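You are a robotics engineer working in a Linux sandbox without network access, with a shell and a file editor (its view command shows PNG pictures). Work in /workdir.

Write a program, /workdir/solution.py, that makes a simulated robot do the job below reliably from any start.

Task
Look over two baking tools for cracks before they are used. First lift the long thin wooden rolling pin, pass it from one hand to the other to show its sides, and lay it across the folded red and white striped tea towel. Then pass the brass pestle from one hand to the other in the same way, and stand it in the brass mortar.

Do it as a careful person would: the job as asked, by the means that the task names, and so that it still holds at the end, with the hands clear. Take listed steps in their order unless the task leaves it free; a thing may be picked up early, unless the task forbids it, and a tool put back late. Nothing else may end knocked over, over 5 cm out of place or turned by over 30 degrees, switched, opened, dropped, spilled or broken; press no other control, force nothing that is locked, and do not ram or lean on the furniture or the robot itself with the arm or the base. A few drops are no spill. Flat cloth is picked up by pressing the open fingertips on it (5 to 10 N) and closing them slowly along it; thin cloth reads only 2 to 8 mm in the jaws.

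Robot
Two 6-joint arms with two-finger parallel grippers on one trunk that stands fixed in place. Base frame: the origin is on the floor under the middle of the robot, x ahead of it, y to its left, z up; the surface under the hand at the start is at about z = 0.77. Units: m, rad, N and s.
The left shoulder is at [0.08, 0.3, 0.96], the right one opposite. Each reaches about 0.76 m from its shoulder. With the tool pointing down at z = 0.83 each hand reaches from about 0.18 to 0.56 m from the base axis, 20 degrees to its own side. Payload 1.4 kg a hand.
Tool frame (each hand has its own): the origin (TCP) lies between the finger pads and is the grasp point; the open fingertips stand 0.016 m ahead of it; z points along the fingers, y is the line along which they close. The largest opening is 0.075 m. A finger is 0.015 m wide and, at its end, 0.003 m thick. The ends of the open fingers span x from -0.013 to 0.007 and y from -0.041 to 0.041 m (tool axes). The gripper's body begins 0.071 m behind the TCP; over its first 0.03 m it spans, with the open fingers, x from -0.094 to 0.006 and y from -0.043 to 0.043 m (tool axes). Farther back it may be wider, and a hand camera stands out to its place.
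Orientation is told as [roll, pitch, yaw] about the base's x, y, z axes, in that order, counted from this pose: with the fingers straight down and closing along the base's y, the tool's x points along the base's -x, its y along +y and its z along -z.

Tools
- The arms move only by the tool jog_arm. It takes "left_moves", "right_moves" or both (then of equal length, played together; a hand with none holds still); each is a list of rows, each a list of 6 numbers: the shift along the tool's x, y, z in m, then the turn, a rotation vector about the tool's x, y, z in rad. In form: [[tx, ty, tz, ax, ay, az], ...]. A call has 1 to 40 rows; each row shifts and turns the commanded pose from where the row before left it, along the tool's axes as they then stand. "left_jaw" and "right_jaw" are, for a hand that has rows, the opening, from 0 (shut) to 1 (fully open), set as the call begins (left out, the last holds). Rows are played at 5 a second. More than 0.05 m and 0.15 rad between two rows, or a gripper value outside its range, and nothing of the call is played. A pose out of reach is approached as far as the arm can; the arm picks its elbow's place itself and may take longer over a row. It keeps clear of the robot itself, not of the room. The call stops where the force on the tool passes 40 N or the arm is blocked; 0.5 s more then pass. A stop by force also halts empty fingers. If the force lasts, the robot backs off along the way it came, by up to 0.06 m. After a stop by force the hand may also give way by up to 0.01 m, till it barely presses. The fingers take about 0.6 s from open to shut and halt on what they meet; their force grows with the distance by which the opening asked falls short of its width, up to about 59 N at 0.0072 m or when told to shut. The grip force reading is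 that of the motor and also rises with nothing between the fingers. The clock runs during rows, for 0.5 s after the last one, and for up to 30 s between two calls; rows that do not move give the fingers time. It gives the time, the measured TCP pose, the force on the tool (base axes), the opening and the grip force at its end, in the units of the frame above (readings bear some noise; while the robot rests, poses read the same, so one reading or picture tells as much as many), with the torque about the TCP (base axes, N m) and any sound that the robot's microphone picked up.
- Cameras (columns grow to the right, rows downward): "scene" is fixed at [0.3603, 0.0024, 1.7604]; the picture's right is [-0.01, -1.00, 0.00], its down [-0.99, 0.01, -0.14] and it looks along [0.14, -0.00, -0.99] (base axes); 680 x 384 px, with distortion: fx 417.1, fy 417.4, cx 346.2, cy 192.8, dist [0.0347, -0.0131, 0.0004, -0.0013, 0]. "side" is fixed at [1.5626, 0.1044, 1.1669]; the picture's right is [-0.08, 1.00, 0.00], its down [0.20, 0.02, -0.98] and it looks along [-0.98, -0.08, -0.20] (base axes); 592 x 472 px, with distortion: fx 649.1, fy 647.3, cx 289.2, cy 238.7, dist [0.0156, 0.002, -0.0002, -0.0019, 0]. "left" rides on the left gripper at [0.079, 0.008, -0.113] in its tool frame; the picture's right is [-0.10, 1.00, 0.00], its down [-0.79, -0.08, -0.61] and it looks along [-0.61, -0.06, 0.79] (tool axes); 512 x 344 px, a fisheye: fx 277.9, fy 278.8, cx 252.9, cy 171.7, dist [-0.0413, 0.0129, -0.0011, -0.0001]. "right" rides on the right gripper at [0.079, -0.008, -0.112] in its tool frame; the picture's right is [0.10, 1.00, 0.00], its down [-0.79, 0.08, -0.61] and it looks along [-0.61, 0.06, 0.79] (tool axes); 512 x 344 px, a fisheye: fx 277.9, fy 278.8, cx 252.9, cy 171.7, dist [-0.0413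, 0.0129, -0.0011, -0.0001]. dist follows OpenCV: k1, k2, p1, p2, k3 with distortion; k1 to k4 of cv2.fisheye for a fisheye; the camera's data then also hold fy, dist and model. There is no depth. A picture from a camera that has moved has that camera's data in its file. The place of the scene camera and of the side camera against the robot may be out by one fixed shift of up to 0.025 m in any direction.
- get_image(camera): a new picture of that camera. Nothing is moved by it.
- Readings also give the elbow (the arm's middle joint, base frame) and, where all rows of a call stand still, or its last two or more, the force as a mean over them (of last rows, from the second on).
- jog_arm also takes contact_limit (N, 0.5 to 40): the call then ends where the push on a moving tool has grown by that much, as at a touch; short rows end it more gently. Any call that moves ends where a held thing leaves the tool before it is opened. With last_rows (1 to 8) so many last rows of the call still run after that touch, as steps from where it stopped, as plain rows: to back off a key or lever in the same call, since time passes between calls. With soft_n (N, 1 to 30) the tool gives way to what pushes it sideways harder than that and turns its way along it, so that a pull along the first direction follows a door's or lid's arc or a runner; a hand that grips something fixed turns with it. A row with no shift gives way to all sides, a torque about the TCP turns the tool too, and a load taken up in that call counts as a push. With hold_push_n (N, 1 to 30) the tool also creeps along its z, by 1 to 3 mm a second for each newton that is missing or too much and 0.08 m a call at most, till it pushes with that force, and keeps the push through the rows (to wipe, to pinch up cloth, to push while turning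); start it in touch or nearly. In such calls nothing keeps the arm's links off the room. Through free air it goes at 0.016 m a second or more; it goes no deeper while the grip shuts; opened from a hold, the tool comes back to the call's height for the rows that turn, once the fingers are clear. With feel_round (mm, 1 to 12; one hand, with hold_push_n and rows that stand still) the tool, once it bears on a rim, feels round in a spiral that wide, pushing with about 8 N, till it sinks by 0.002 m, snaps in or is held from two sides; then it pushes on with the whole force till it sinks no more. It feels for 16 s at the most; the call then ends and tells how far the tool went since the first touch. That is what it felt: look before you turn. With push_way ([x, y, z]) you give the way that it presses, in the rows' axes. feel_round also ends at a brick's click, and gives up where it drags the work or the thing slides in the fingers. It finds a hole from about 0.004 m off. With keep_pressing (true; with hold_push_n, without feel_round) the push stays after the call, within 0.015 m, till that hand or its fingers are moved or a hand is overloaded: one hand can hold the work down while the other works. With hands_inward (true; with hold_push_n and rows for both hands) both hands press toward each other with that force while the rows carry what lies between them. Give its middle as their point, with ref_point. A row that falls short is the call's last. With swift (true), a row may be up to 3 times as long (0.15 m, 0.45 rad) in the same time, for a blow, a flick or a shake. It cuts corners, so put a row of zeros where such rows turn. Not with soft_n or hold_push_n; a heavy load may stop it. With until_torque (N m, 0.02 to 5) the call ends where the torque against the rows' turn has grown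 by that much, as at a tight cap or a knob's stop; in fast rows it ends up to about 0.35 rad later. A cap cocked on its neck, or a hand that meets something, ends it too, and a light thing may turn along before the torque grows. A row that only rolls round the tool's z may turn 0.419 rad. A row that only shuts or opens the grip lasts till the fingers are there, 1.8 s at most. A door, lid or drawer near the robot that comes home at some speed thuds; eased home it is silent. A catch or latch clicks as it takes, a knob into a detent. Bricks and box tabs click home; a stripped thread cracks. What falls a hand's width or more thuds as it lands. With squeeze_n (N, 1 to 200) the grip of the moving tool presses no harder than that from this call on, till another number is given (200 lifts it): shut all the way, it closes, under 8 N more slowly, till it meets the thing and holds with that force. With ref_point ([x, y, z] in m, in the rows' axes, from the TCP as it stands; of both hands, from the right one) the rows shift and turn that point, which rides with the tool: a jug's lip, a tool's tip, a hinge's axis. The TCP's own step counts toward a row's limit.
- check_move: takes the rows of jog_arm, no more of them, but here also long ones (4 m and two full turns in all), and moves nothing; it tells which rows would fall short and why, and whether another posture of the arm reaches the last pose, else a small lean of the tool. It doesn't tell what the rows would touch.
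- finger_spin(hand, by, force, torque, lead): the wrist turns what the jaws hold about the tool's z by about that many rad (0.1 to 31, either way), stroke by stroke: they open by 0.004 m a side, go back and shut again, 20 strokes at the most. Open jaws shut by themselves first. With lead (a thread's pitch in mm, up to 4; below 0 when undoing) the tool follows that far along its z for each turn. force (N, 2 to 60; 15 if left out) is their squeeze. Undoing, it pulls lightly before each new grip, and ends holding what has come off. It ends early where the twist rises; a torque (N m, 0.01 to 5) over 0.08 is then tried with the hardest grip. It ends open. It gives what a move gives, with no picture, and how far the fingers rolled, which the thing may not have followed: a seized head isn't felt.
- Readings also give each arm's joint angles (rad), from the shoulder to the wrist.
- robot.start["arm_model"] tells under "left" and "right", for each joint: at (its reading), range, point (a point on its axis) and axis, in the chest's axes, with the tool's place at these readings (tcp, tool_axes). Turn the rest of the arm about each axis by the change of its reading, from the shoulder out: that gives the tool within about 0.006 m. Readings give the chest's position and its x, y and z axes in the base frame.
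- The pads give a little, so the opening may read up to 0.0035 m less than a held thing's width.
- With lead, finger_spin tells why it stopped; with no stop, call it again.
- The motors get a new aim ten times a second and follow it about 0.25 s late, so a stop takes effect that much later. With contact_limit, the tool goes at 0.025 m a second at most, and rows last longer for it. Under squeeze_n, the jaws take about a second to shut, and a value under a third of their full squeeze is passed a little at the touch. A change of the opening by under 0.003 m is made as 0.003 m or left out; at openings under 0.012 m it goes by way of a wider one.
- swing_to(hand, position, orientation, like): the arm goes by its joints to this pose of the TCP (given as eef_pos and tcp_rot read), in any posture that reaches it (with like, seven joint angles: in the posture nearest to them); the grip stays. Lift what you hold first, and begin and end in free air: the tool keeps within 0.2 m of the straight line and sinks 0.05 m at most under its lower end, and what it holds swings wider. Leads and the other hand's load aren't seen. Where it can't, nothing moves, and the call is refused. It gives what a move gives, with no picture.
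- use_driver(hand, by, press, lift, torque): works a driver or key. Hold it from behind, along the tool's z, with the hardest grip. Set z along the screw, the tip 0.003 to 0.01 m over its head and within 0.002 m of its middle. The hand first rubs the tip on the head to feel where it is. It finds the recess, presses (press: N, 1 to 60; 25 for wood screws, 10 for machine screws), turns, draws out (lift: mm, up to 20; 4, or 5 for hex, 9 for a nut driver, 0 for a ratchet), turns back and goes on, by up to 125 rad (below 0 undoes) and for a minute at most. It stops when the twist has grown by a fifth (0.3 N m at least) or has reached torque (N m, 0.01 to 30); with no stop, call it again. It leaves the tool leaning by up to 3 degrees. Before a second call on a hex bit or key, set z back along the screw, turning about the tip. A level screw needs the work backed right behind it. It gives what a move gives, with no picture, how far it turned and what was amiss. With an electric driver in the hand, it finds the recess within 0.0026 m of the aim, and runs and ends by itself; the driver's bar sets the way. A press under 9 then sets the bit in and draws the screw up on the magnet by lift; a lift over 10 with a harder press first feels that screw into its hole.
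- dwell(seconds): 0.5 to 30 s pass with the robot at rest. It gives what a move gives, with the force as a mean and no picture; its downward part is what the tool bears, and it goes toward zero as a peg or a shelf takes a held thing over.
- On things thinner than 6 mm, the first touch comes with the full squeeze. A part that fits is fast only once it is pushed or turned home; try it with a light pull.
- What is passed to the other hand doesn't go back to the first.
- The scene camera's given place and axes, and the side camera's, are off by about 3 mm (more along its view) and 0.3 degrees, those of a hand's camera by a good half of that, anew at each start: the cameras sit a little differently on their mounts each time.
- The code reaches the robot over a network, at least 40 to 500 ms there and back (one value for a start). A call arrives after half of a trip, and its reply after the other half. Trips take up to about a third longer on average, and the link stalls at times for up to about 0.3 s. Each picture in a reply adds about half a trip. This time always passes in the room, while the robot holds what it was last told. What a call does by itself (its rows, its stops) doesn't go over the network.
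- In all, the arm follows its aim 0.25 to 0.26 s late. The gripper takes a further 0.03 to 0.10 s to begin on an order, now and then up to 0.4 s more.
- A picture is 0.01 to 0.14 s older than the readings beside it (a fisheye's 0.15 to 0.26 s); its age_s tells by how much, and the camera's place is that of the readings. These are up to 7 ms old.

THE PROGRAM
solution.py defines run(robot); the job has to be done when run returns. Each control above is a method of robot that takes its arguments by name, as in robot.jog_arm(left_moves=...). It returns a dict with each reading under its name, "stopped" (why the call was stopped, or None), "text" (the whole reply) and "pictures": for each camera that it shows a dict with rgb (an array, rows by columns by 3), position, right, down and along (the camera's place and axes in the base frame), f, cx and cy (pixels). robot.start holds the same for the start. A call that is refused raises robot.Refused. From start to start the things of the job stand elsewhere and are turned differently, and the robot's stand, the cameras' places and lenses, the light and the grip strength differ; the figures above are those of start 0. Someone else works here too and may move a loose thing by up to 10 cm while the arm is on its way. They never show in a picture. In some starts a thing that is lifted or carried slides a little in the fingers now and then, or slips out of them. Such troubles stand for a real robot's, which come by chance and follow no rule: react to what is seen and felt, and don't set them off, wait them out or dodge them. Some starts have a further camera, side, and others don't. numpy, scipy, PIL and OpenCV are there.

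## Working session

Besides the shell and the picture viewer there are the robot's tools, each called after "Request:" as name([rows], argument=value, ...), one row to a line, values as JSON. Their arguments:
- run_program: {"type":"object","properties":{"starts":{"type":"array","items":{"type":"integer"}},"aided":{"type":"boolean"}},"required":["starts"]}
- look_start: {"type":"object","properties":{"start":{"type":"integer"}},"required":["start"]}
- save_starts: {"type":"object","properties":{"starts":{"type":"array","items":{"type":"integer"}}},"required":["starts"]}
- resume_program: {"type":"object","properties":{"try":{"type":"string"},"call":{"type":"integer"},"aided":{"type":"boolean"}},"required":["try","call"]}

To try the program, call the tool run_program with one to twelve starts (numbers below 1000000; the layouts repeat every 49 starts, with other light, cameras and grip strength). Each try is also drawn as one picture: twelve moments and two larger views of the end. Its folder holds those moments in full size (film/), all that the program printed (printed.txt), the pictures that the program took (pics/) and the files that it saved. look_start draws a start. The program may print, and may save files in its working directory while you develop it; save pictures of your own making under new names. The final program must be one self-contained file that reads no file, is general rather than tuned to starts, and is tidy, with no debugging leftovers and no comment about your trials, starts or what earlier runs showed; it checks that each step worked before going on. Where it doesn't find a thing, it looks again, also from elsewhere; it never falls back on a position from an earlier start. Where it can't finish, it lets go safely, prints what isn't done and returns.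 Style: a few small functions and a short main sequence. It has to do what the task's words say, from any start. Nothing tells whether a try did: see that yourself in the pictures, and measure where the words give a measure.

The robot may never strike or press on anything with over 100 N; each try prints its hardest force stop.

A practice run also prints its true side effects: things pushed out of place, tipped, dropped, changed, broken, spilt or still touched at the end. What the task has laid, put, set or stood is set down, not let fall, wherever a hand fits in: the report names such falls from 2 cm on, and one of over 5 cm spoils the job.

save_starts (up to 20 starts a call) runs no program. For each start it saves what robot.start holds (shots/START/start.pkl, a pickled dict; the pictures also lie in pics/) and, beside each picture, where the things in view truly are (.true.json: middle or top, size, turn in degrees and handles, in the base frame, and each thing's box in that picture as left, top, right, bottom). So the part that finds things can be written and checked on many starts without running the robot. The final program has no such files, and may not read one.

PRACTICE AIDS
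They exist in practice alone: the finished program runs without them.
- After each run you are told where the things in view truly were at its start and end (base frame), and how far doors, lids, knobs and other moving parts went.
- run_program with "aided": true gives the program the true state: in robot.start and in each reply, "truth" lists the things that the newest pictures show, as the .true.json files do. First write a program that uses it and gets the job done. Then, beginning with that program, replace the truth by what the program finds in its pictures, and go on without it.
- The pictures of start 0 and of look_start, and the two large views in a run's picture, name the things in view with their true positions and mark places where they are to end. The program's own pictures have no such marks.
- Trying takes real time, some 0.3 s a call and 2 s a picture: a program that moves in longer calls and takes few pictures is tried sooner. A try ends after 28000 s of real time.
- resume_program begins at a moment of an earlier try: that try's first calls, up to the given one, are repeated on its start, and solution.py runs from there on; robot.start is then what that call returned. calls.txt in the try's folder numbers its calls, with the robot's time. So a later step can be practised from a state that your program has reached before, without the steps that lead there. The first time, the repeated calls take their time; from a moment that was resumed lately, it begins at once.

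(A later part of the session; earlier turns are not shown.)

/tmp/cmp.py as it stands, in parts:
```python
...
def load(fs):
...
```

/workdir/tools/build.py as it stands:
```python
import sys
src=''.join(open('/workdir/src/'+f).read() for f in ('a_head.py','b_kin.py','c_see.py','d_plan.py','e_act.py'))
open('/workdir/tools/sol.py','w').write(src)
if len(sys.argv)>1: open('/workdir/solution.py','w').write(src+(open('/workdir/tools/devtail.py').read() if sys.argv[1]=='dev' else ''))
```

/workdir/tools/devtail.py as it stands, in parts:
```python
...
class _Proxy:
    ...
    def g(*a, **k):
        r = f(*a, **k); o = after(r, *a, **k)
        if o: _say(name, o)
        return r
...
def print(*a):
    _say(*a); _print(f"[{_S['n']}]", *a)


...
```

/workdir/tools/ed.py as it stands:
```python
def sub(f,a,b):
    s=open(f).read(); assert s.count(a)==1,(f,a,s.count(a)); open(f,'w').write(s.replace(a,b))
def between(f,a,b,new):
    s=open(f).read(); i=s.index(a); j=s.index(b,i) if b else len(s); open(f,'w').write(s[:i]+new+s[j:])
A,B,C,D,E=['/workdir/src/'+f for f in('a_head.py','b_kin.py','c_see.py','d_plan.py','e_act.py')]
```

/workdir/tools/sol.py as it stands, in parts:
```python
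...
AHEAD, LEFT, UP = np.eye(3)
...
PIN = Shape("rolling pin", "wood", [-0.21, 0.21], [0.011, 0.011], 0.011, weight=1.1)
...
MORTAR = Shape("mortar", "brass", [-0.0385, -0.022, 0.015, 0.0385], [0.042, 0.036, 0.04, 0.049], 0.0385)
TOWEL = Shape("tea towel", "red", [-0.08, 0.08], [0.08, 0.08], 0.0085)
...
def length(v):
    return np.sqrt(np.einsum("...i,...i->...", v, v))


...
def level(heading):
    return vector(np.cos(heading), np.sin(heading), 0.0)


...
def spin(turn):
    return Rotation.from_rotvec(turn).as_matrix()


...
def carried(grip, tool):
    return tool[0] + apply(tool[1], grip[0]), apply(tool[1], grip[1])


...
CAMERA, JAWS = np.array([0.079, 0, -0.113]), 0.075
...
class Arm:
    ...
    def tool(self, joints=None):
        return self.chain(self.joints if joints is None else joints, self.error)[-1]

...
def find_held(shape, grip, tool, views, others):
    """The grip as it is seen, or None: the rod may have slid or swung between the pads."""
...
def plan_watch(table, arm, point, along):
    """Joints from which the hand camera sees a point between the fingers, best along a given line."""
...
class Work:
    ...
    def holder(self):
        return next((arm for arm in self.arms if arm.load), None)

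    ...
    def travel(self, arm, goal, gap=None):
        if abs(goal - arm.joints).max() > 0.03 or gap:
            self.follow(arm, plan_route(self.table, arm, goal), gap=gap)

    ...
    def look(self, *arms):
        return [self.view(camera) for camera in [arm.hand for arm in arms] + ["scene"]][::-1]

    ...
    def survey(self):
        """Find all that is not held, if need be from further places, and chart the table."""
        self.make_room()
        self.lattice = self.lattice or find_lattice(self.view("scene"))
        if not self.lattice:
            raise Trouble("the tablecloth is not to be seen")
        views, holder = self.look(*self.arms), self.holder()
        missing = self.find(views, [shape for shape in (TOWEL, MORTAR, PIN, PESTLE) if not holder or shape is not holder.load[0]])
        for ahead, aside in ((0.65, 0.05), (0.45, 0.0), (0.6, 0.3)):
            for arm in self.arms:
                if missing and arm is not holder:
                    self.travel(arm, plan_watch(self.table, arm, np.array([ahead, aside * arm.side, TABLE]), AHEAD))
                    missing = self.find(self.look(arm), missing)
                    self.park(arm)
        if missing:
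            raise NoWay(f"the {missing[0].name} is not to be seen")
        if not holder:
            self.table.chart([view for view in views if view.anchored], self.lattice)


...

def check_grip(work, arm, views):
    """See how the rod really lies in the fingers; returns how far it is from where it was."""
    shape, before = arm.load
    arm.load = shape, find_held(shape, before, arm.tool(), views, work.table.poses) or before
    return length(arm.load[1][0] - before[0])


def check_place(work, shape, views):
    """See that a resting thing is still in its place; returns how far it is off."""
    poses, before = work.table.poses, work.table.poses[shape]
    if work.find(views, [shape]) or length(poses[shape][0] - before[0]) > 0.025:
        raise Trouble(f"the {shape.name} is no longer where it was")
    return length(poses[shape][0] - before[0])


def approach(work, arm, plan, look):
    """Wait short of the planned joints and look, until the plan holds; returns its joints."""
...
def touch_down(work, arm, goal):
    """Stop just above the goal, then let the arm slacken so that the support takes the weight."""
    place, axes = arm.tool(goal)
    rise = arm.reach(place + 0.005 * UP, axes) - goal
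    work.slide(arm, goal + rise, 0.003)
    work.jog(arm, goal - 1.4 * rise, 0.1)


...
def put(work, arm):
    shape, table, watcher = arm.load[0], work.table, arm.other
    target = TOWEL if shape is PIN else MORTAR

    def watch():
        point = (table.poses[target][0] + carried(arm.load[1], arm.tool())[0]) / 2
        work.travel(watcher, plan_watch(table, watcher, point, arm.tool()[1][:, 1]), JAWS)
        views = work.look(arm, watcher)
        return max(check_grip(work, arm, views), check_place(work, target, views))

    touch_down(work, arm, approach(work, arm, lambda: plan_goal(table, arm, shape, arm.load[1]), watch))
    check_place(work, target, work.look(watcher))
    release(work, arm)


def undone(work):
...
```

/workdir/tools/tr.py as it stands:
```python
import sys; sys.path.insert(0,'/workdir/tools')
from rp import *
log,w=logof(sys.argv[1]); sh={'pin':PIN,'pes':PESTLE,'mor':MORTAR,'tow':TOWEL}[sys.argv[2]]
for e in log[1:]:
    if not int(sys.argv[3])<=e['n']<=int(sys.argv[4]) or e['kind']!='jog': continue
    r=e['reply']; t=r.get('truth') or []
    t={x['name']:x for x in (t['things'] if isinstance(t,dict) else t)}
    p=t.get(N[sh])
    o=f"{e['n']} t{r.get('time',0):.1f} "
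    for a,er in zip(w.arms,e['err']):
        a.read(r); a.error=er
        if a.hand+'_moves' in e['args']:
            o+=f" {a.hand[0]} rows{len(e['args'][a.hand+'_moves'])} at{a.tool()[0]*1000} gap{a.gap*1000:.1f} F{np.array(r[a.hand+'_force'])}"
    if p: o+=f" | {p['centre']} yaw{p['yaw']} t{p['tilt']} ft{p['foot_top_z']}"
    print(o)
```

```bash
cd /workdir && export OMP_NUM_THREADS=1 && python tools/tr.py 014_start547 pin 37 72 | cut -c1-190; echo; python tools/tr.py 014_start853 pin 36 66 | cut -c1-190; python - <<'E'
import pickle,glob,numpy as np
for f in sorted(glob.glob('runs/01[234]_*/log.pkl')):
    log=pickle.load(open(f,'rb')); g={}
    for e in log:
        if e['kind']=='jog':
            for h,l in zip(('left','right'),e['load']):
                if l: g.setdefault((h[0],l[0][:3]),[]).append(e['reply'][h+'_gripper_force'])
    print(f[5:-8],{k:int(np.median(v)) for k,v in g.items()})
E
```

```text
38 t86.1  r rows8 at[ 320.2 -283.8  952.1] gap50.0 F[-0.5 -0.5 -2. ] | [0.436, -0.176, 0.917] yaw29.0 t46 ft[0.888, 0.946]
39 t88.7  r rows10 at[ 322.5 -241.1  908. ] gap50.0 F[ 2.2 -2.   1.1] | [0.436, -0.176, 0.917] yaw29.0 t46 ft[0.888, 0.946]
40 t90.2  r rows5 at[ 323.3 -241.   907.5] gap50.0 F[ 3.  -1.1 -1.1] | [0.436, -0.176, 0.917] yaw29.0 t46 ft[0.888, 0.946]
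41 t91.8  r rows5 at[ 323.4 -240.5  909. ] gap50.0 F[ 1.8  0.6 -2.2] | [0.436, -0.176, 0.917] yaw29.0 t46 ft[0.888, 0.946]
42 t93.8  r rows5 at[ 323.7 -240.1  910. ] gap21.1 F[ 1.4 -1.  -0.1] | [0.436, -0.177, 0.917] yaw29.0 t46 ft[0.887, 0.947]
43 t95.6  l rows5 at[ 430.  -182.3  927.7] gap50.0 F[-2.7  3.1 -1.3] | [0.436, -0.176, 0.916] yaw30.0 t46 ft[0.889, 0.943]
44 t98.4  l rows9 at[ 413.6 -142.7  990.8] gap50.0 F[ 4.1 -4.5  0.7] | [0.436, -0.176, 0.915] yaw30.0 t46 ft[0.889, 0.942]
45 t103.5  l rows23 at[289.3 395.8 975.2] gap74.7 F[2.6 1.1 2. ] | [0.436, -0.176, 0.915] yaw30.0 t46 ft[0.889, 0.942]
46 t111.4  r rows26 at[ 367.9 -165.9  879.3] gap21.1 F[-0.7  0.1  0.9] | [0.468, -0.226, 0.854] yaw-38.0 t84 ft[0.793, 0.914]
47 t115.7  l rows18 at[506.7  -8.7 932.2] gap74.7 F[-6.5  1.9 -0.7] | [0.467, -0.226, 0.853] yaw-38.0 t84 ft[0.792, 0.914]
51 t126.2  r rows26 at[ 363.  -158.9  879.6] gap21.1 F[-0.3 -0.1  2.6] | [0.459, -0.22, 0.847] yaw-38.0 t83 ft[0.768, 0.926]
52 t127.9  l rows5 at[508.4  -4.1 925.5] gap74.7 F[ 2.  -0.1  1.9] | [0.459, -0.22, 0.847] yaw-38.0 t83 ft[0.768, 0.925]
56 t138.0  r rows25 at[ 362.4 -159.5  873.6] gap21.1 F[-0.6  0.9 -0.1] | [0.459, -0.222, 0.848] yaw-38.0 t81 ft[0.777, 0.918]
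57 t139.7  l rows5 at[498.  -18.2 923.8] gap74.7 F[ 5.3 -1.  -0.4] | [0.459, -0.222, 0.847] yaw-38.0 t81 ft[0.777, 0.918]
61 t146.5  l rows18 at[290.5 395.1 974.6] gap74.7 F[2.6 0.8 1.6] | [0.459, -0.222, 0.847] yaw-38.0 t81 ft[0.777, 0.918]
62 t149.9  r rows12 at[ 352.9 -149.5  941.1] gap21.1 F[ 0.3 -0.7 -3. ] | [0.45, -0.21, 0.913] yaw-38.0 t81 ft[0.841, 0.986]
66 t156.1  r rows9 at[396.5 -54.7 903. ] gap21.1 F[-0.2 -4.1 -2. ] | [0.499, -0.113, 0.888] yaw-35.0 t84 ft[0.842, 0.934]
67 t158.2  r rows5 at[397.4 -55.2 903. ] gap21.1 F[ 1.8  4.3 -0.1] | [0.5, -0.112, 0.888] yaw-35.0 t83 ft[0.843, 0.934]
68 t161.6  r rows14 at[423.5 -79.  826.4] gap21.1 F[-0.5  0.1  0.7] | [0.525, -0.136, 0.814] yaw-34.0 t84 ft[0.77, 0.857]
69 t163.6  r rows7 at[425.2 -77.7 817.5] gap21.1 F[-0.9 -1.4  0.4] | [0.528, -0.134, 0.808] yaw-34.0 t83 ft[0.769, 0.847]
70 t165.4  r rows5 at[426.  -76.9 817.6] gap50.0 F[ 0.  -0.5  1.3] | [0.525, -0.133, 0.781] yaw-34.0 t79 ft[0.768, 0.794]
71 t168.4  r rows11 at[403.3 -60.5 902.5] gap50.0 F[ 0.3 -0.3 -1.4] | [0.525, -0.133, 0.781] yaw-34.0 t79 ft[0.768, 0.794]
72 t170.0  l rows5 at[288.9 393.8 973.6] gap74.7 F[-1.4 -2.1 -1.2] | [0.525, -0.133, 0.781] yaw-34.0 t79 ft[0.768, 0.794]

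36 t87.3  r rows10 at[ 317.2 -255.1  955.7] gap50.0 F[-1.3  0.1 -1. ] | [0.436, -0.193, 0.902] yaw-162.0 t41 ft[0.877, 0.927]
37 t89.7  r rows9 at[ 316.2 -216.2  906.7] gap50.0 F[ 0.9 -0.9  1.7] | [0.436, -0.193, 0.902] yaw-162.0 t41 ft[0.877, 0.927]
38 t91.5  r rows5 at[ 315.7 -214.9  907.2] gap21.2 F[-0.8 -1.5  1.3] | [0.437, -0.193, 0.902] yaw-162.0 t41 ft[0.879, 0.925]
39 t93.3  l rows5 at[ 429.7 -178.9  913.3] gap50.2 F[-4.1  4.5 -1. ] | [0.437, -0.194, 0.9] yaw-162.0 t41 ft[0.873, 0.926]
40 t95.9  l rows9 at[ 409.1 -138.7  976.8] gap50.2 F[ 3.8 -5.4  1.2] | [0.437, -0.194, 0.899] yaw-162.0 t41 ft[0.872, 0.927]
41 t100.9  l rows22 at[293.3 422.9 976.9] gap75.0 F[4.  1.7 0.6] | [0.436, -0.194, 0.898] yaw-163.0 t41 ft[0.869, 0.926]
42 t108.5  r rows23 at[ 379.1 -134.5  884.8] gap20.8 F[1.4 1.9 1.7] | [0.479, -0.213, 0.848] yaw146.0 t81 ft[0.768, 0.929]
43 t112.5  l rows17 at[497.8  26.1 939.8] gap75.0 F[-5.4  1.2 -0.8] | [0.478, -0.214, 0.848] yaw146.0 t81 ft[0.768, 0.928]
47 t122.0  r rows24 at[ 363.7 -118.6  878.7] gap20.8 F[0.1 1.3 0.8] | [0.461, -0.201, 0.847] yaw146.0 t81 ft[0.768, 0.926]
48 t123.7  l rows5 at[503.4  36.9 932.4] gap75.0 F[ 0.8 -1.2  0.9] | [0.461, -0.201, 0.847] yaw146.0 t81 ft[0.768, 0.926]
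52 t134.1  r rows25 at[ 371.8 -126.8  876.7] gap20.8 F[-0.5 -0.9  2.2] | [0.471, -0.211, 0.863] yaw145.0 t80 ft[0.812, 0.914]
53 t135.7  l rows5 at[495.3  18.6 940.9] gap75.0 F[-1.1 -0.4 -0.8] | [0.471, -0.211, 0.863] yaw145.0 t80 ft[0.812, 0.914]
57 t142.5  l rows17 at[293.  424.  977.2] gap75.0 F[2.7 0.7 1.6] | [0.471, -0.212, 0.862] yaw145.0 t80 ft[0.811, 0.913]
61 t150.4  r rows16 at[381.6 -18.1 894.1] gap20.8 F[-1.6 -2.  -2.1] | [0.488, -0.091, 0.879] yaw152.0 t79 ft[0.831, 0.928]
62 t152.6  r rows5 at[380.4 -18.5 893.8] gap20.8 F[-0.3 -1.  -2. ] | [0.488, -0.092, 0.879] yaw152.0 t79 ft[0.831, 0.928]
63 t155.9  r rows13 at[415.8 -31.9 819.8] gap20.8 F[-1.2 -0.2  1.1] | [0.522, -0.106, 0.81] yaw152.0 t79 ft[0.768, 0.851]
64 t157.4  r rows5 at[415.3 -31.5 815.6] gap20.8 F[-1.6 -2.   1.5] | [0.522, -0.106, 0.807] yaw152.0 t79 ft[0.768, 0.846]
65 t159.2  r rows6 at[416.9 -30.2 810. ] gap20.8 F[-1.4  0.5  0.2] | [0.523, -0.105, 0.803] yaw152.0 t79 ft[0.768, 0.838]
66 t161.0  r rows5 at[416.2 -29.7 809.2] gap49.8 F[-0.2  0.2  1.6] | [0.521, -0.104, 0.781] yaw152.0 t81 ft[0.768, 0.794]
012_start15 {('l', 'rol'): 59, ('r', 'rol'): 60, ('l', 'pes'): 59, ('r', 'pes'): 59}
012_start19 {('l', 'rol'): 51, ('r', 'rol'): 51, ('l', 'pes'): 51, ('r', 'pes'): 51}
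012_start25 {('l', 'rol'): 53, ('r', 'rol'): 53, ('l', 'pes'): 53, ('r', 'pes'): 53}
012_start27 {('l', 'rol'): 53, ('r', 'rol'): 53, ('l', 'pes'): 52, ('r', 'pes'): 53}
012_start34 {('l', 'rol'): 53, ('r', 'rol'): 53, ('l', 'pes'): 52, ('r', 'pes'): 53}
012_start6 {('l', 'rol'): 54, ('r', 'rol'): 55, ('l', 'pes'): 54, ('r', 'pes'): 55}
013_start101 {('r', 'rol'): 54, ('l', 'rol'): 54, ('l', 'pes'): 53, ('r', 'pes'): 54}
013_start152 {('l', 'rol'): 56, ('r', 'rol'): 57}
013_start203 {('l', 'rol'): 55, ('r', 'rol'): 55, ('l', 'pes'): 55, ('r', 'pes'): 55}
013_start254 {('l', 'rol'): 51, ('r', 'rol'): 51, ('l', 'pes'): 50, ('r', 'pes'): 51}
013_start305 {('l', 'rol'): 50, ('r', 'rol'): 50, ('l', 'pes'): 50, ('r', 'pes'): 50}
013_start356 {('r', 'rol'): 57, ('l', 'rol'): 56, ('r', 'pes'): 56, ('l', 'pes'): 57}
013_start37 {('l', 'rol'): 50, ('r', 'rol'): 49}
013_start6 {('l', 'rol'): 54, ('r', 'rol'): 55, ('l', 'pes'): 55, ('r', 'pes'): 54}
014_start152 {('l', 'rol'): 56, ('r', 'rol'): 57, ('l', 'pes'): 56, ('r', 'pes'): 57}
014_start305 {('l', 'rol'): 50, ('r', 'rol'): 49, ('l', 'pes'): 49, ('r', 'pes'): 49}
014_start37 {('l', 'rol'): 50, ('r', 'rol'): 50, ('l', 'pes'): 49, ('r', 'pes'): 50}
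014_start492 {('l', 'rol'): 60, ('r', 'rol'): 60, ('l', 'pes'): 60, ('r', 'pes'): 59}
014_start547 {('l', 'rol'): 55, ('r', 'rol'): 55, ('l', 'pes'): 54, ('r', 'pes'): 55}
014_start598 {('l', 'rol'): 56, ('r', 'rol'): 56, ('l', 'pes'): 56, ('r', 'pes'): 55}
014_start649 {('l', 'rol'): 54, ('r', 'rol'): 54, ('l', 'pes'): 55, ('r', 'pes'): 55}
014_start700 {('l', 'rol'): 53, ('r', 'rol'): 54, ('r', 'pes'): 53, ('l', 'pes'): 53}
014_start751 {('l', 'rol'): 53, ('r', 'rol'): 54, ('l', 'pes'): 53, ('r', 'pes'): 53}
014_start802 {('l', 'rol'): 51, ('r', 'rol'): 51, ('l', 'pes'): 51, ('r', 'pes'): 52}
014_start853 {('l', 'rol'): 53, ('r', 'rol'): 53, ('l', 'pes'): 54, ('r', 'pes'): 54}
014_start904 {('l', 'rol'): 58, ('r', 'rol'): 57, ('l', 'pes'): 58, ('r', 'pes'): 58}
```

```bash
cd /workdir && python - <<'E'
import pickle,glob,numpy as np
for f in sorted(glob.glob('runs/01[1234]_*/log.pkl')):
    log=pickle.load(open(f,'rb')); last={}; o=[]; prev=[None,None]
    for e in log:
        t=e['reply'].get('truth') or []
        held={l[0] for l in (e.get('load') or []) if l}|{l[0] for l in prev if l}
        prev=e.get('load') or prev
        for x in (t['things'] if isinstance(t,dict) else t):
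            n=x['name']
            if n not in ('thin rolling pin','brass pestle','brass mortar','folded tea towel') or 'centre' not in x: continue
            c=np.array(x['centre'])
            if n in last and np.linalg.norm(c-last[n])>0.012 and not any(h in n for h in held): o.append(f"{n[-6:]}@{e.get('n')}:{((c-last[n])*1000).round()}")
            last[n]=c
    if o: print(f[5:-8],o)
E
```

```text
011_start34 ['ng pin@57:[-17. -36.   0.]', ' towel@57:[-18. -37.   0.]', 'mortar@57:[-129. -169.    0.]', 'mortar@63:[17.  6.  0.]', 'mortar@64:[10.  7.  0.]', 'mortar@67:[15. 17.  0.]', 'pestle@81:[11. -5. -1.]']
012_start6 ['mortar@88:[-39. -11.   0.]']
013_start305 ['ng pin@116:[ -3. -12.   0.]', ' towel@116:[ -7. -26.   0.]']
```

```bash
cd /workdir && export OMP_NUM_THREADS=1 && python tools/tr.py 012_start6 mor 84 90 | cut -c1-170; PYTHONPATH=tools python - <<'E'
from ed import *
between(E,'def check_grip(','def check_place(','''def check_grip(work, arm, views):
    """See how the rod really lies in the fingers."""
    shape, before = arm.load
    arm.load = shape, find_held(shape, before, arm.tool(), views, work.table.poses) or before


''')
between(E,'    def watch():','    touch_down(work, arm, approach(work, arm, lambda: plan_goal','''    def watch():
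        point, before = (table.poses[target][0] + carried(arm.load[1], arm.tool())[0]) / 2, arm.load[1]
        work.travel(watcher, plan_watch(table, watcher, point, arm.tool()[1][:, 1]), JAWS)
        views = work.look(arm, watcher)
        check_grip(work, arm, views)
        shift, (middle, axis) = check_place(work, target, views), arm.load[1]
        if shape is PIN:  # A pin that has sagged in the pads turns level again as the towel takes it.
            arm.load = shape, (middle + (middle @ axis) * (before[1] - axis), before[1])
        return max(shift, length(arm.load[1][0] - before[0]))

''')
sub(E,'''        views, holder = self.look(*self.arms), self.holder()
''','''        views, holder = self.look(*self.arms), self.holder()
        if holder:
            check_grip(self, holder, views)
''')
E
cat > tools/fake.py <<'E'


# ================================================================ development only: pretend that things were moved
_rng = np.random.default_rng()
_faked = set()


def _fake(w, shape, p):
    if shape not in _faked and shape in w.table.poses and _rng.random() < p:
        m, a = w.table.poses[shape]; d = _rng.uniform(0.04, 0.1) * level(_rng.uniform(0, 7))
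        w.table.poses[shape] = m + d, a if shape is MORTAR else spin(UP * _rng.normal() * 0.15) @ a
        print('FAKE', shape.name, d * 1000)
    _faked.add(shape)


_lift, _put = lift, put


def lift(w, shape):
    _fake(w, shape, 0.6); _lift(w, shape)


def put(w, arm):
    _fake(w, TOWEL if arm.load[0] is PIN else MORTAR, 0.6); _put(w, arm)
E
python tools/build.py dev
```

```text
84 t181.5  r rows9 at[ 770.3  -40.8 1010.4] gap18.9 F[-3.2  0.  -1.1] | [0.776, -0.041, 0.808] yaw45.0 t0 ft[0.77, 0.847]
85 t184.7  r rows13 at[783.4 -36.5 894.9] gap18.9 F[ 9.6  3.8 -8.7] | [0.776, -0.041, 0.808] yaw45.0 t0 ft[0.77, 0.847]
86 t186.8  r rows5 at[786.  -34.4 946.7] gap18.9 F[ 1.1  0.3 -1.5] | [0.776, -0.041, 0.808] yaw45.0 t0 ft[0.77, 0.847]
87 t190.6  l rows16 at[304.3 397.6 963.2] gap74.7 F[2.6 0.3 0.9] | [0.776, -0.041, 0.808] yaw45.0 t0 ft[0.77, 0.847]
88 t196.5  r rows23 at[739.8 -51.1 985.6] gap19.2 F[-9.1 -3.3 -1. ] | [0.737, -0.052, 0.808] yaw52.0 t0 ft[0.77, 0.847]
89 t198.1  l rows5 at[307.3 397.5 963.2] gap74.7 F[ 0.3 -0.6 -0.7] | [0.737, -0.052, 0.808] yaw52.0 t0 ft[0.77, 0.847]
90 t202.1  r rows15 at[ 685.5  -72.2 1042.1] gap19.1 F[ 5.   2.1 -4.1] | [0.737, -0.052, 0.808] yaw52.0 t0 ft[0.77, 0.847]
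```

Request:
run_program(starts=[547,853,15], aided=true)

```text
start 547: the program ran to its end; ended at 202 s after 91 calls; force stops 0; side effects: none; picture: runs/015_start547/film.png
truly, at the start (base frame, m): thin rolling pin middle [0.409, 0.042, 0.781], turned 50.0 degrees; folded tea towel middle [0.501, -0.246, 0.778], turned 53.0 degrees; brass pestle middle [0.594, 0.028, 0.784], turned 45.0 degrees; brass mortar middle [0.67, -0.076, 0.808], turned 45.0 degrees; side stand middle [3.909, 1.533, 0.36], turned -45.0 degrees; paste bowl middle [0.46, -0.53, 0.795], turned 45.0 degrees; bean pot middle [0.615, -0.431, 0.8], turned 45.0 degrees; small steel bowl middle [0.714, -0.332, 0.79], turned 45.0 degrees; red pepper middle [0.297, -0.642, 0.789], turned 50.0 degrees; tea spoon middle [0.629, -0.573, 0.772], turned 45.0 degrees; sponge middle [0.163, -0.587, 0.786]; red pepper middle [0.331, -0.676, 0.789], turned 47.0 degrees; garlic clove middle [0.736, -0.111, 0.777], turned 125.0 degrees; red pepper middle [0.364, -0.711, 0.789], turned 47.0 degrees; enamel tray middle [0.304, -0.703, 0.78], turned 45.0 degrees; garlic clove middle [0.76, -0.086, 0.777], turned 145.0 degrees
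truly, at the end (base frame, m): thin rolling pin middle [0.498, -0.245, 0.797], turned -38.0 degrees; folded tea towel middle [0.501, -0.246, 0.778], turned 53.0 degrees; brass pestle middle [0.665, -0.077, 0.865], turned -18.0 degrees; brass mortar middle [0.67, -0.076, 0.808], turned 45.0 degrees; side stand middle [3.909, 1.533, 0.36], turned -45.0 degrees; paste bowl middle [0.46, -0.53, 0.795], turned 45.0 degrees; sponge middle [0.163, -0.587, 0.786]; red pepper middle [0.297, -0.642, 0.789], turned 50.0 degrees; red pepper middle [0.331, -0.676, 0.789], turned 47.0 degrees; red pepper middle [0.243, -0.696, 0.789], turned 44.0 degrees; bean pot middle [0.615, -0.431, 0.8], turned 45.0 degrees; enamel tray middle [0.304, -0.703, 0.78], turned 45.0 degrees; red pepper middle [0.364, -0.711, 0.789], turned 47.0 degrees; red pepper middle [0.278, -0.728, 0.789], turned 44.0 degrees; red pepper middle [0.313, -0.762, 0.789], turned 39.0 degrees; tea spoon middle [0.629, -0.573, 0.772], turned 45.0 degrees
calls 91 time 201.2 cpu 51

start 853: the program ran to its end; ended at 238 s after 104 calls; force stops 0; side effects: none; picture: runs/015_start853/film.png
truly, at the start (base frame, m): thin rolling pin middle [0.471, 0.093, 0.781], turned -141.0 degrees; folded tea towel middle [0.492, -0.228, 0.778], turned 149.0 degrees; brass pestle middle [0.7, 0.134, 0.784], turned 45.0 degrees; brass mortar middle [0.666, 0.016, 0.808], turned 62.0 degrees; side stand middle [4.015, 1.639, 0.36], turned -45.0 degrees; paste bowl middle [0.566, -0.424, 0.795], turned 45.0 degrees; sponge middle [0.269, -0.481, 0.786]; red pepper middle [0.403, -0.536, 0.789], turned 50.0 degrees; red pepper middle [0.437, -0.57, 0.789], turned 47.0 degrees; red pepper middle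 [0.349, -0.59, 0.789], turned 44.0 degrees; enamel tray middle [0.41, -0.597, 0.78], turned 45.0 degrees; red pepper middle [0.47, -0.604, 0.789], turned 47.0 degrees; red pepper middle [0.385, -0.622, 0.789], turned 44.0 degrees; bean pot middle [0.721, -0.325, 0.8], turned 45.0 degrees; red pepper middle [0.419, -0.656, 0.789], turned 39.0 degrees; tea spoon middle [0.735, -0.467, 0.772], turned 45.0 degrees
truly, at the end (base frame, m): thin rolling pin middle [0.49, -0.223, 0.797], turned -34.0 degrees; folded tea towel middle [0.492, -0.228, 0.778], turned 149.0 degrees; brass pestle middle [0.598, 0.06, 0.865], turned 1.0 degrees; brass mortar middle [0.609, 0.067, 0.808], turned 62.0 degrees; side stand middle [4.015, 1.639, 0.36], turned -45.0 degrees; sponge middle [0.269, -0.481, 0.786]; red pepper middle [0.403, -0.536, 0.789], turned 50.0 degrees; red pepper middle [0.349, -0.59, 0.789], turned 44.0 degrees; red pepper middle [0.437, -0.57, 0.789], turned 47.0 degrees; enamel tray middle [0.41, -0.597, 0.78], turned 45.0 degrees; red pepper middle [0.385, -0.622, 0.789], turned 44.0 degrees; paste bowl middle [0.566, -0.424, 0.795], turned 45.0 degrees; red pepper middle [0.47, -0.604, 0.789], turned 47.0 degrees; red pepper middle [0.419, -0.656, 0.789], turned 39.0 degrees
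[77] Trouble: the mortar is no longer where it was
calls 104 time 236.9 cpu 58

start 15: the program ran to its end; ended at 220 s after 93 calls; force stops 0; side effects: none; picture: runs/015_start15/film.png
truly, at the start (base frame, m): thin rolling pin middle [0.536, 0.03, 0.781], turned 45.0 degrees; folded tea towel middle [0.479, -0.263, 0.778], turned -165.0 degrees; brass pestle middle [0.701, 0.063, 0.784], turned 45.0 degrees; brass mortar middle [0.776, -0.041, 0.808], turned 45.0 degrees; side stand middle [4.015, 1.568, 0.36], turned -45.0 degrees; paste bowl middle [0.566, -0.495, 0.795], turned 45.0 degrees; sponge middle [0.269, -0.552, 0.786]; red pepper middle [0.403, -0.607, 0.789], turned 50.0 degrees; bean pot middle [0.721, -0.396, 0.8], turned 45.0 degrees; red pepper middle [0.437, -0.64, 0.789], turned 47.0 degrees; red pepper middle [0.349, -0.66, 0.789], turned 44.0 degrees; enamel tray middle [0.41, -0.668, 0.78], turned 45.0 degrees; red pepper middle [0.47, -0.675, 0.789], turned 47.0 degrees; red pepper middle [0.385, -0.693, 0.789], turned 44.0 degrees; tea spoon middle [0.735, -0.538, 0.772], turned 45.0 degrees; red pepper middle [0.419, -0.727, 0.789], turned 39.0 degrees
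truly, at the end (base frame, m): thin rolling pin middle [0.478, -0.258, 0.797], turned -164.0 degrees; folded tea towel middle [0.479, -0.263, 0.778], turned -165.0 degrees; brass pestle middle [0.767, -0.033, 0.865], turned -27.0 degrees; brass mortar middle [0.776, -0.041, 0.808], turned 45.0 degrees; side stand middle [4.015, 1.568, 0.36], turned -45.0 degrees; sponge middle [0.269, -0.552, 0.786]; red pepper middle [0.403, -0.607, 0.789], turned 50.0 degrees; red pepper middle [0.349, -0.66, 0.789], turned 44.0 degrees; red pepper middle [0.437, -0.64, 0.789], turned 47.0 degrees; paste bowl middle [0.566, -0.495, 0.795], turned 45.0 degrees; enamel tray middle [0.41, -0.668, 0.78], turned 45.0 degrees; red pepper middle [0.385, -0.693, 0.789], turned 44.0 degrees; red pepper middle [0.47, -0.675, 0.789], turned 47.0 degrees; red pepper middle [0.419, -0.727, 0.789], turned 39.0 degrees
calls 93 time 218.2 cpu 46
```

```bash
cd /workdir && export OMP_NUM_THREADS=1 && python tools/tr.py 015_start853 mor 60 100 | cut -c1-150; grep -v "register" runs/015_start853/dev.txt | cut -c1-170 | awk -F'[][]' '{split($2,a," "); if (a[1]>=70) print}' | head -50; for s in 547 853 15; do grep "check_grip" runs/015_start$s/dev.txt | cut -c1-150; done
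```

```text
61 t146.5  l rows21 at[540.4 -85.5 917.3] gap17.6 F[ 0.6 -0.1 -2.4] | [0.609, 0.067, 0.808] yaw62.0 t0 ft[0.77, 0.847]
62 t151.1  r rows20 at[ 542.9 -168.5  969.6] gap49.8 F[ 2.4 -0.5  0.4] | [0.609, 0.067, 0.808] yaw62.0 t0 ft[0.77, 0.847]
66 t154.8  r rows6 at[ 547.3 -159.3  957.5] gap49.8 F[-2.1  0.3  0.4] | [0.609, 0.067, 0.808] yaw62.0 t0 ft[0.77, 0.847]
67 t157.0  r rows8 at[ 579. -131.  918.] gap49.8 F[-5.2 -1.5  0.1] | [0.609, 0.067, 0.808] yaw62.0 t0 ft[0.77, 0.847]
68 t158.6  r rows5 at[ 582.  -131.   914.6] gap49.8 F[-3.8  0.2  0. ] | [0.609, 0.067, 0.808] yaw62.0 t0 ft[0.77, 0.847]
69 t160.6  r rows5 at[ 582.1 -130.5  915.2] gap18.9 F[-4.3 -0.3 -0.1] | [0.609, 0.067, 0.808] yaw62.0 t0 ft[0.77, 0.847]
70 t162.4  l rows5 at[544.5 -86.6 919.3] gap49.6 F[ 1.2  0.2 -1.9] | [0.609, 0.067, 0.808] yaw62.0 t0 ft[0.77, 0.847]
71 t165.3  l rows10 at[550.6 -37.1 977.8] gap49.6 F[ 1.4 -0.9 -2.3] | [0.609, 0.067, 0.808] yaw62.0 t0 ft[0.77, 0.847]
72 t169.7  l rows19 at[293.1 424.  975.7] gap74.5 F[3.1 2.2 1.8] | [0.609, 0.067, 0.808] yaw62.0 t0 ft[0.77, 0.847]
73 t178.1  r rows31 at[ 657.    22.2 1002.4] gap18.9 F[ 1.3 -0.7 -0.1] | [0.609, 0.067, 0.808] yaw62.0 t0 ft[0.77, 0.847]
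74 t181.3  l rows13 at[ 499.4  158.6 1018. ] gap74.5 F[-2.1  1.5 -0.8] | [0.609, 0.067, 0.808] yaw62.0 t0 ft[0.77, 0.847]
78 t186.9  l rows13 at[290.9 422.4 974.9] gap74.5 F[4.  0.4 1.4] | [0.609, 0.067, 0.808] yaw62.0 t0 ft[0.77, 0.847]
82 t194.8  l rows16 at[447.7  79.9 906. ] gap74.5 F[-2.4  3.3 -0.1] | [0.609, 0.067, 0.808] yaw62.0 t0 ft[0.77, 0.847]
85 t199.5  l rows15 at[290.3 422.5 974.8] gap74.5 F[2.6 1.2 0.6] | [0.609, 0.067, 0.808] yaw62.0 t0 ft[0.77, 0.847]
86 t205.5  r rows18 at[ 601.2   76.5 1007.1] gap18.7 F[-1.9 -0.2 -2.2] | [0.609, 0.067, 0.808] yaw62.0 t0 ft[0.77, 0.847]
87 t208.6  l rows12 at[ 433.   188.9 1021.6] gap74.5 F[-3.1  1.6 -1.1] | [0.609, 0.067, 0.808] yaw62.0 t0 ft[0.77, 0.847]
91 t214.1  r rows10 at[ 603.9   78.3 1006.8] gap18.7 F[-4.1 -0.9 -1.1] | [0.609, 0.067, 0.808] yaw62.0 t0 ft[0.77, 0.847]
92 t215.7  r rows5 at[ 604.7   79.7 1000.8] gap18.7 F[-3.  -1.  -1.3] | [0.609, 0.067, 0.808] yaw62.0 t0 ft[0.77, 0.847]
93 t218.3  r rows10 at[608.   86.9 923. ] gap18.5 F[-7.  -2.6 -2.4] | [0.609, 0.067, 0.808] yaw62.0 t0 ft[0.77, 0.847]
94 t219.9  r rows5 at[609.3  87.  916.3] gap18.5 F[-3.8 -1.5 -0.5] | [0.609, 0.067, 0.808] yaw62.0 t0 ft[0.77, 0.847]
95 t223.5  r rows15 at[607.   86.2 903. ] gap18.5 F[2.8 1.6 0.6] | [0.609, 0.067, 0.808] yaw62.0 t0 ft[0.77, 0.847]
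98 t226.4  r rows5 at[607.1  86.2 903.8] gap50.4 F[1.7 1.1 0. ] | [0.609, 0.067, 0.808] yaw62.0 t0 ft[0.77, 0.847]
99 t229.3  r rows10 at[573.3   8.5 935. ] gap50.4 F[ 4.3  1.6 -1.3] | [0.609, 0.067, 0.808] yaw62.0 t0 ft[0.77, 0.847]
100 t232.3  l rows12 at[290.6 423.8 975.3] gap74.5 F[2.8 1.1 1.5] | [0.609, 0.067, 0.808] yaw62.0 t0 ft[0.77, 0.847]
[ 71 165.3] slide left miss[ 0.8  0.4 -4.4][0.3 0.3 0.4] F[ 1.4 -0.9 -2.3]
[ 71 165.3] plan_route left to[293. 424. 976.] worst0.0
[ 72 169.7] plan_goal right 1.2 st36 ln-5.7 w1 off[ 0.1  0.  -1. ]
[ 72 169.7] plan_route right to[658.  23. 993.] worst0.0
[ 73 178.1] plan_route left to[ 499.  160. 1017.] worst0.0
[ 77 181.3] fit pes m1.26
[ 77 181.3] check_grip right gap18.9 st39 ln-7.4 w1 off[ 0.6 -2.2 -4.9] pes[656  18 962]h-140 s87.8 err[ 3.3 -2.8  0.9] tilt2
[ 77 181.3] find mor[607  81 808] err[0.4 1.  0.2] tilt0
[ 77 181.3] Trouble: the mortar is no longer where it was
[ 77 181.3] plan_route left to[292. 423. 976.] worst0.0
[ 81 186.9] fit pes m1.17
[ 81 186.9] check_grip right gap18.9 st39 ln-7.0 w1 off[ 0.7 -2.1 -5.5] pes[656  17 961]h-127 s88.4 err[ 2.4 -3.2  0.6] tilt2
[ 81 186.9] find mor[607  81 808] err[0.8 1.1 0.2] tilt0 | tea[ 485 -213  778]h60 s0.0 err[-4.2  2.9  0.5] tilt0 | rol[ 486 -209  798]h145 s0.0 err[-1.6  1.5  1.1] tilt99
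[ 81 186.9] plan_route left to[448.  80. 906.] worst0.0
[ 84 194.8] find tea[ 485 -213  778]h60 s0.0 err[-4.2  2.9  0.5] tilt0
[ 84 194.8] plan_route left to[293. 423. 976.] worst0.0
[ 85 199.5] plan_goal right 0.7 st39 ln-7.0 w1 off[ 0.7 -2.1 -5.5]
[ 85 199.5] plan_route right to[603.  78. 997.] worst0.0
[ 86 205.5] plan_route left to[ 433.  190. 1021.] worst0.0
[ 90 208.6] fit pes m1.27
[ 90 208.6] check_grip right gap18.7 st41 ln-0.3 w1 off[ 0.  -2.  -6.3] pes[599  66 967]h71 s84.0 err[ 5.4 -3.7 -1. ] tilt6
[ 90 208.6] find mor[607  81 808] err[0.6 1.  0.2] tilt0
[ 90 208.6] check_place 0.2 mor[607  81 808] err[0.6 1.  0.2] tilt0
[ 90 208.6] plan_goal right 0.8 st41 ln-0.3 w1 off[ 0.  -2.  -6.3]
[ 92 215.7] slide right miss[-0.   0.5  2.2][ 0.2 -0.5  0. ] F[-3.  -1.  -1.3]
[ 94 219.9] slide right miss[ 1.8 -0.3  2.2][ 0.2 -0.5 -0.2] F[-3.8 -1.5 -0.5]
[ 95 223.5] touch_down miss[-0.6 -1.1 -6. ] F[2.8 1.6 0.6] right gap18.5 st41 ln-0.3 w1 off[ 0.  -2.  -6.3] pes[606  79 862]h38 s89.5 err[ 6.7  2.7 -2.9] tilt4
[ 97 223.5] find mor[607  80 808] err[0.4 0.8 0.3] tilt0
[ 97 223.5] check_place 0.3 mor[607  80 808] err[0.4 0.8 0.3] tilt0
[ 99 229.3] slide right miss[-1.9 -2.5 -6.4][-0.1  0.8 -0.1] F[ 4.3  1.6 -1.3]
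[ 99 229.3] plan_route left to[292. 423. 976.] worst0.0
[100 232.3] plan_route right to[ 292. -383.  971.] worst0.0
[104 236.9] fit pes m0.30
[104 236.9] fit pes m0.28
[104 236.9] fit pes m-1.70
[104 236.9] fit pes m-1.35
[104 236.9] find mor[607  81 808] err[0.6 1.  0.4] tilt0 | tea[ 485 -213  778]h60 s0.0 err[-4.2  2.9  0.5] tilt0 | rol[ 486 -209  798]h145 s0.0 err[-1.5  1.3  0.6] tilt99
[ 19  39.1] check_grip left gap20.7 st14 ln21.2 w-1 off[2.6 0.6 6.6] rol[396  30 886]h50 s3.4 err[-4.8 -5.9 -0. ] tilt1
[ 24  49.3] check_grip left gap20.7 st-5 ln20.1 w1 off[ 2.8 -1.1  7.7] rol[ 430 -177  897]h-144 s-13.1 err[-0.2  0.2  1.1] tilt51
[ 35  79.7] check_grip right gap21.1 st118 ln12.1 w-1 off[ 0.  -1.   0.2] rol[ 455 -229  875]h142 s0.9 err[-2.1  1.3  0. ] tilt86
[ 60 132.6] check_grip left gap17.8 st-19 ln31.8 w1 off[ 2.6 -0.7  4.2] pes[554  51 877]h-52 s-3.8 err[ 1.3 -0.2 -3. ] tilt92
[ 65 143.3] check_grip left gap17.8 st-18 ln29.9 w1 off[1.5 0.6 2.6] pes[505 -58 908]h-34 s-2.1 err[ 1.2 -1.5 -1.5] tilt92
[ 77 172.7] check_grip right gap20.4 st45 ln-7.3 w1 off[ 0.1 -3.7 -1.2] pes[659 -93 957]h-177 s88.5 err[ 2.6 -2.8  1.3] tilt1
[ 17  36.5] check_grip left gap21.0 st-2 ln18.6 w1 off[ 2.3 -0.4  6.9] rol[463 101 887]h38 s-1.8 err[0.2 0.9 1. ] tilt1
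[ 23  53.3] check_grip left gap21.0 st1 ln17.9 w1 off[ 2.3 -1.3  7.1] rol[ 419 -182  893]h-146 s-8.0 err[-0.6  1.5  0.5] tilt67
[ 35  85.3] check_grip right gap20.8 st116 ln12.7 w-1 off[-0.6 -2.5 -2.4] rol[ 471 -200  882]h146 s0.8 err[-1.9  1.9  0.4] tilt93
[ 60 138.1] check_grip left gap17.6 st-26 ln50.1 w1 off[ 5.  -0.2  4.2] pes[668 165 881]h-52 s-3.5 err[ 0.4  0.9 -1.2] tilt92
[ 65 151.1] check_grip left gap17.6 st-25 ln48.2 w1 off[4.7 1.9 4.2] pes[ 558 -104  911]h-50 s5.4 err[-0.4  0.1  0.4] tilt85
[ 77 181.3] check_grip right gap18.9 st39 ln-7.4 w1 off[ 0.6 -2.2 -4.9] pes[656  18 962]h-140 s87.8 err[ 3.3 -2.8  0.9] tilt2
[ 81 186.9] check_grip right gap18.9 st39 ln-7.0 w1 off[ 0.7 -2.1 -5.5] pes[656  17 961]h-127 s88.4 err[ 2.4 -3.2  0.6] tilt2
[ 90 208.6] check_grip right gap18.7 st41 ln-0.3 w1 off[ 0.  -2.  -6.3] pes[599  66 967]h71 s84.0 err[ 5.4 -3.7 -1. ] tilt6
[ 21  43.6] check_grip left gap21.1 st-6 ln20.6 w1 off[ 3.5 -1.2  9.4] rol[532  32 884]h45 s-0.4 err[ 0.9 -1.1 -0.7] tilt9
[ 26  59.8] check_grip left gap20.8 st-8 ln21.9 w1 off[ 5.  -2.2 12.3] rol[ 433 -200  886]h-132 s-8.4 err[1.5 0.3 0.1] tilt62
[ 37  87.5] check_grip right gap21.1 st116 ln15.2 w-1 off[-0.4  0.3 -1.5] rol[ 492 -268  887]h-163 s0.6 err[ 0.7  0.3 -0.3] tilt78
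[ 62 144.3] check_grip left gap17.8 st-20 ln48.5 w1 off[ 5.6 -4.2  5. ] pes[685  90 872]h-52 s-2.6 err[ 3.3 -0.9 -2.1] tilt91
[ 67 155.1] check_grip left gap17.8 st-18 ln47.3 w1 off[ 4.5 -1.5  4.2] pes[ 599 -100  911]h-59 s8.9 err[ 1.4 -0.   0.4] tilt81
[ 78 184.2] check_grip right gap18.8 st37 ln-4.0 w1 off[ 0.   1.9 -0.1] pes[790 -48 975]h-172 s89.1 err[ 6.8 -7.  -1. ] tilt1
```

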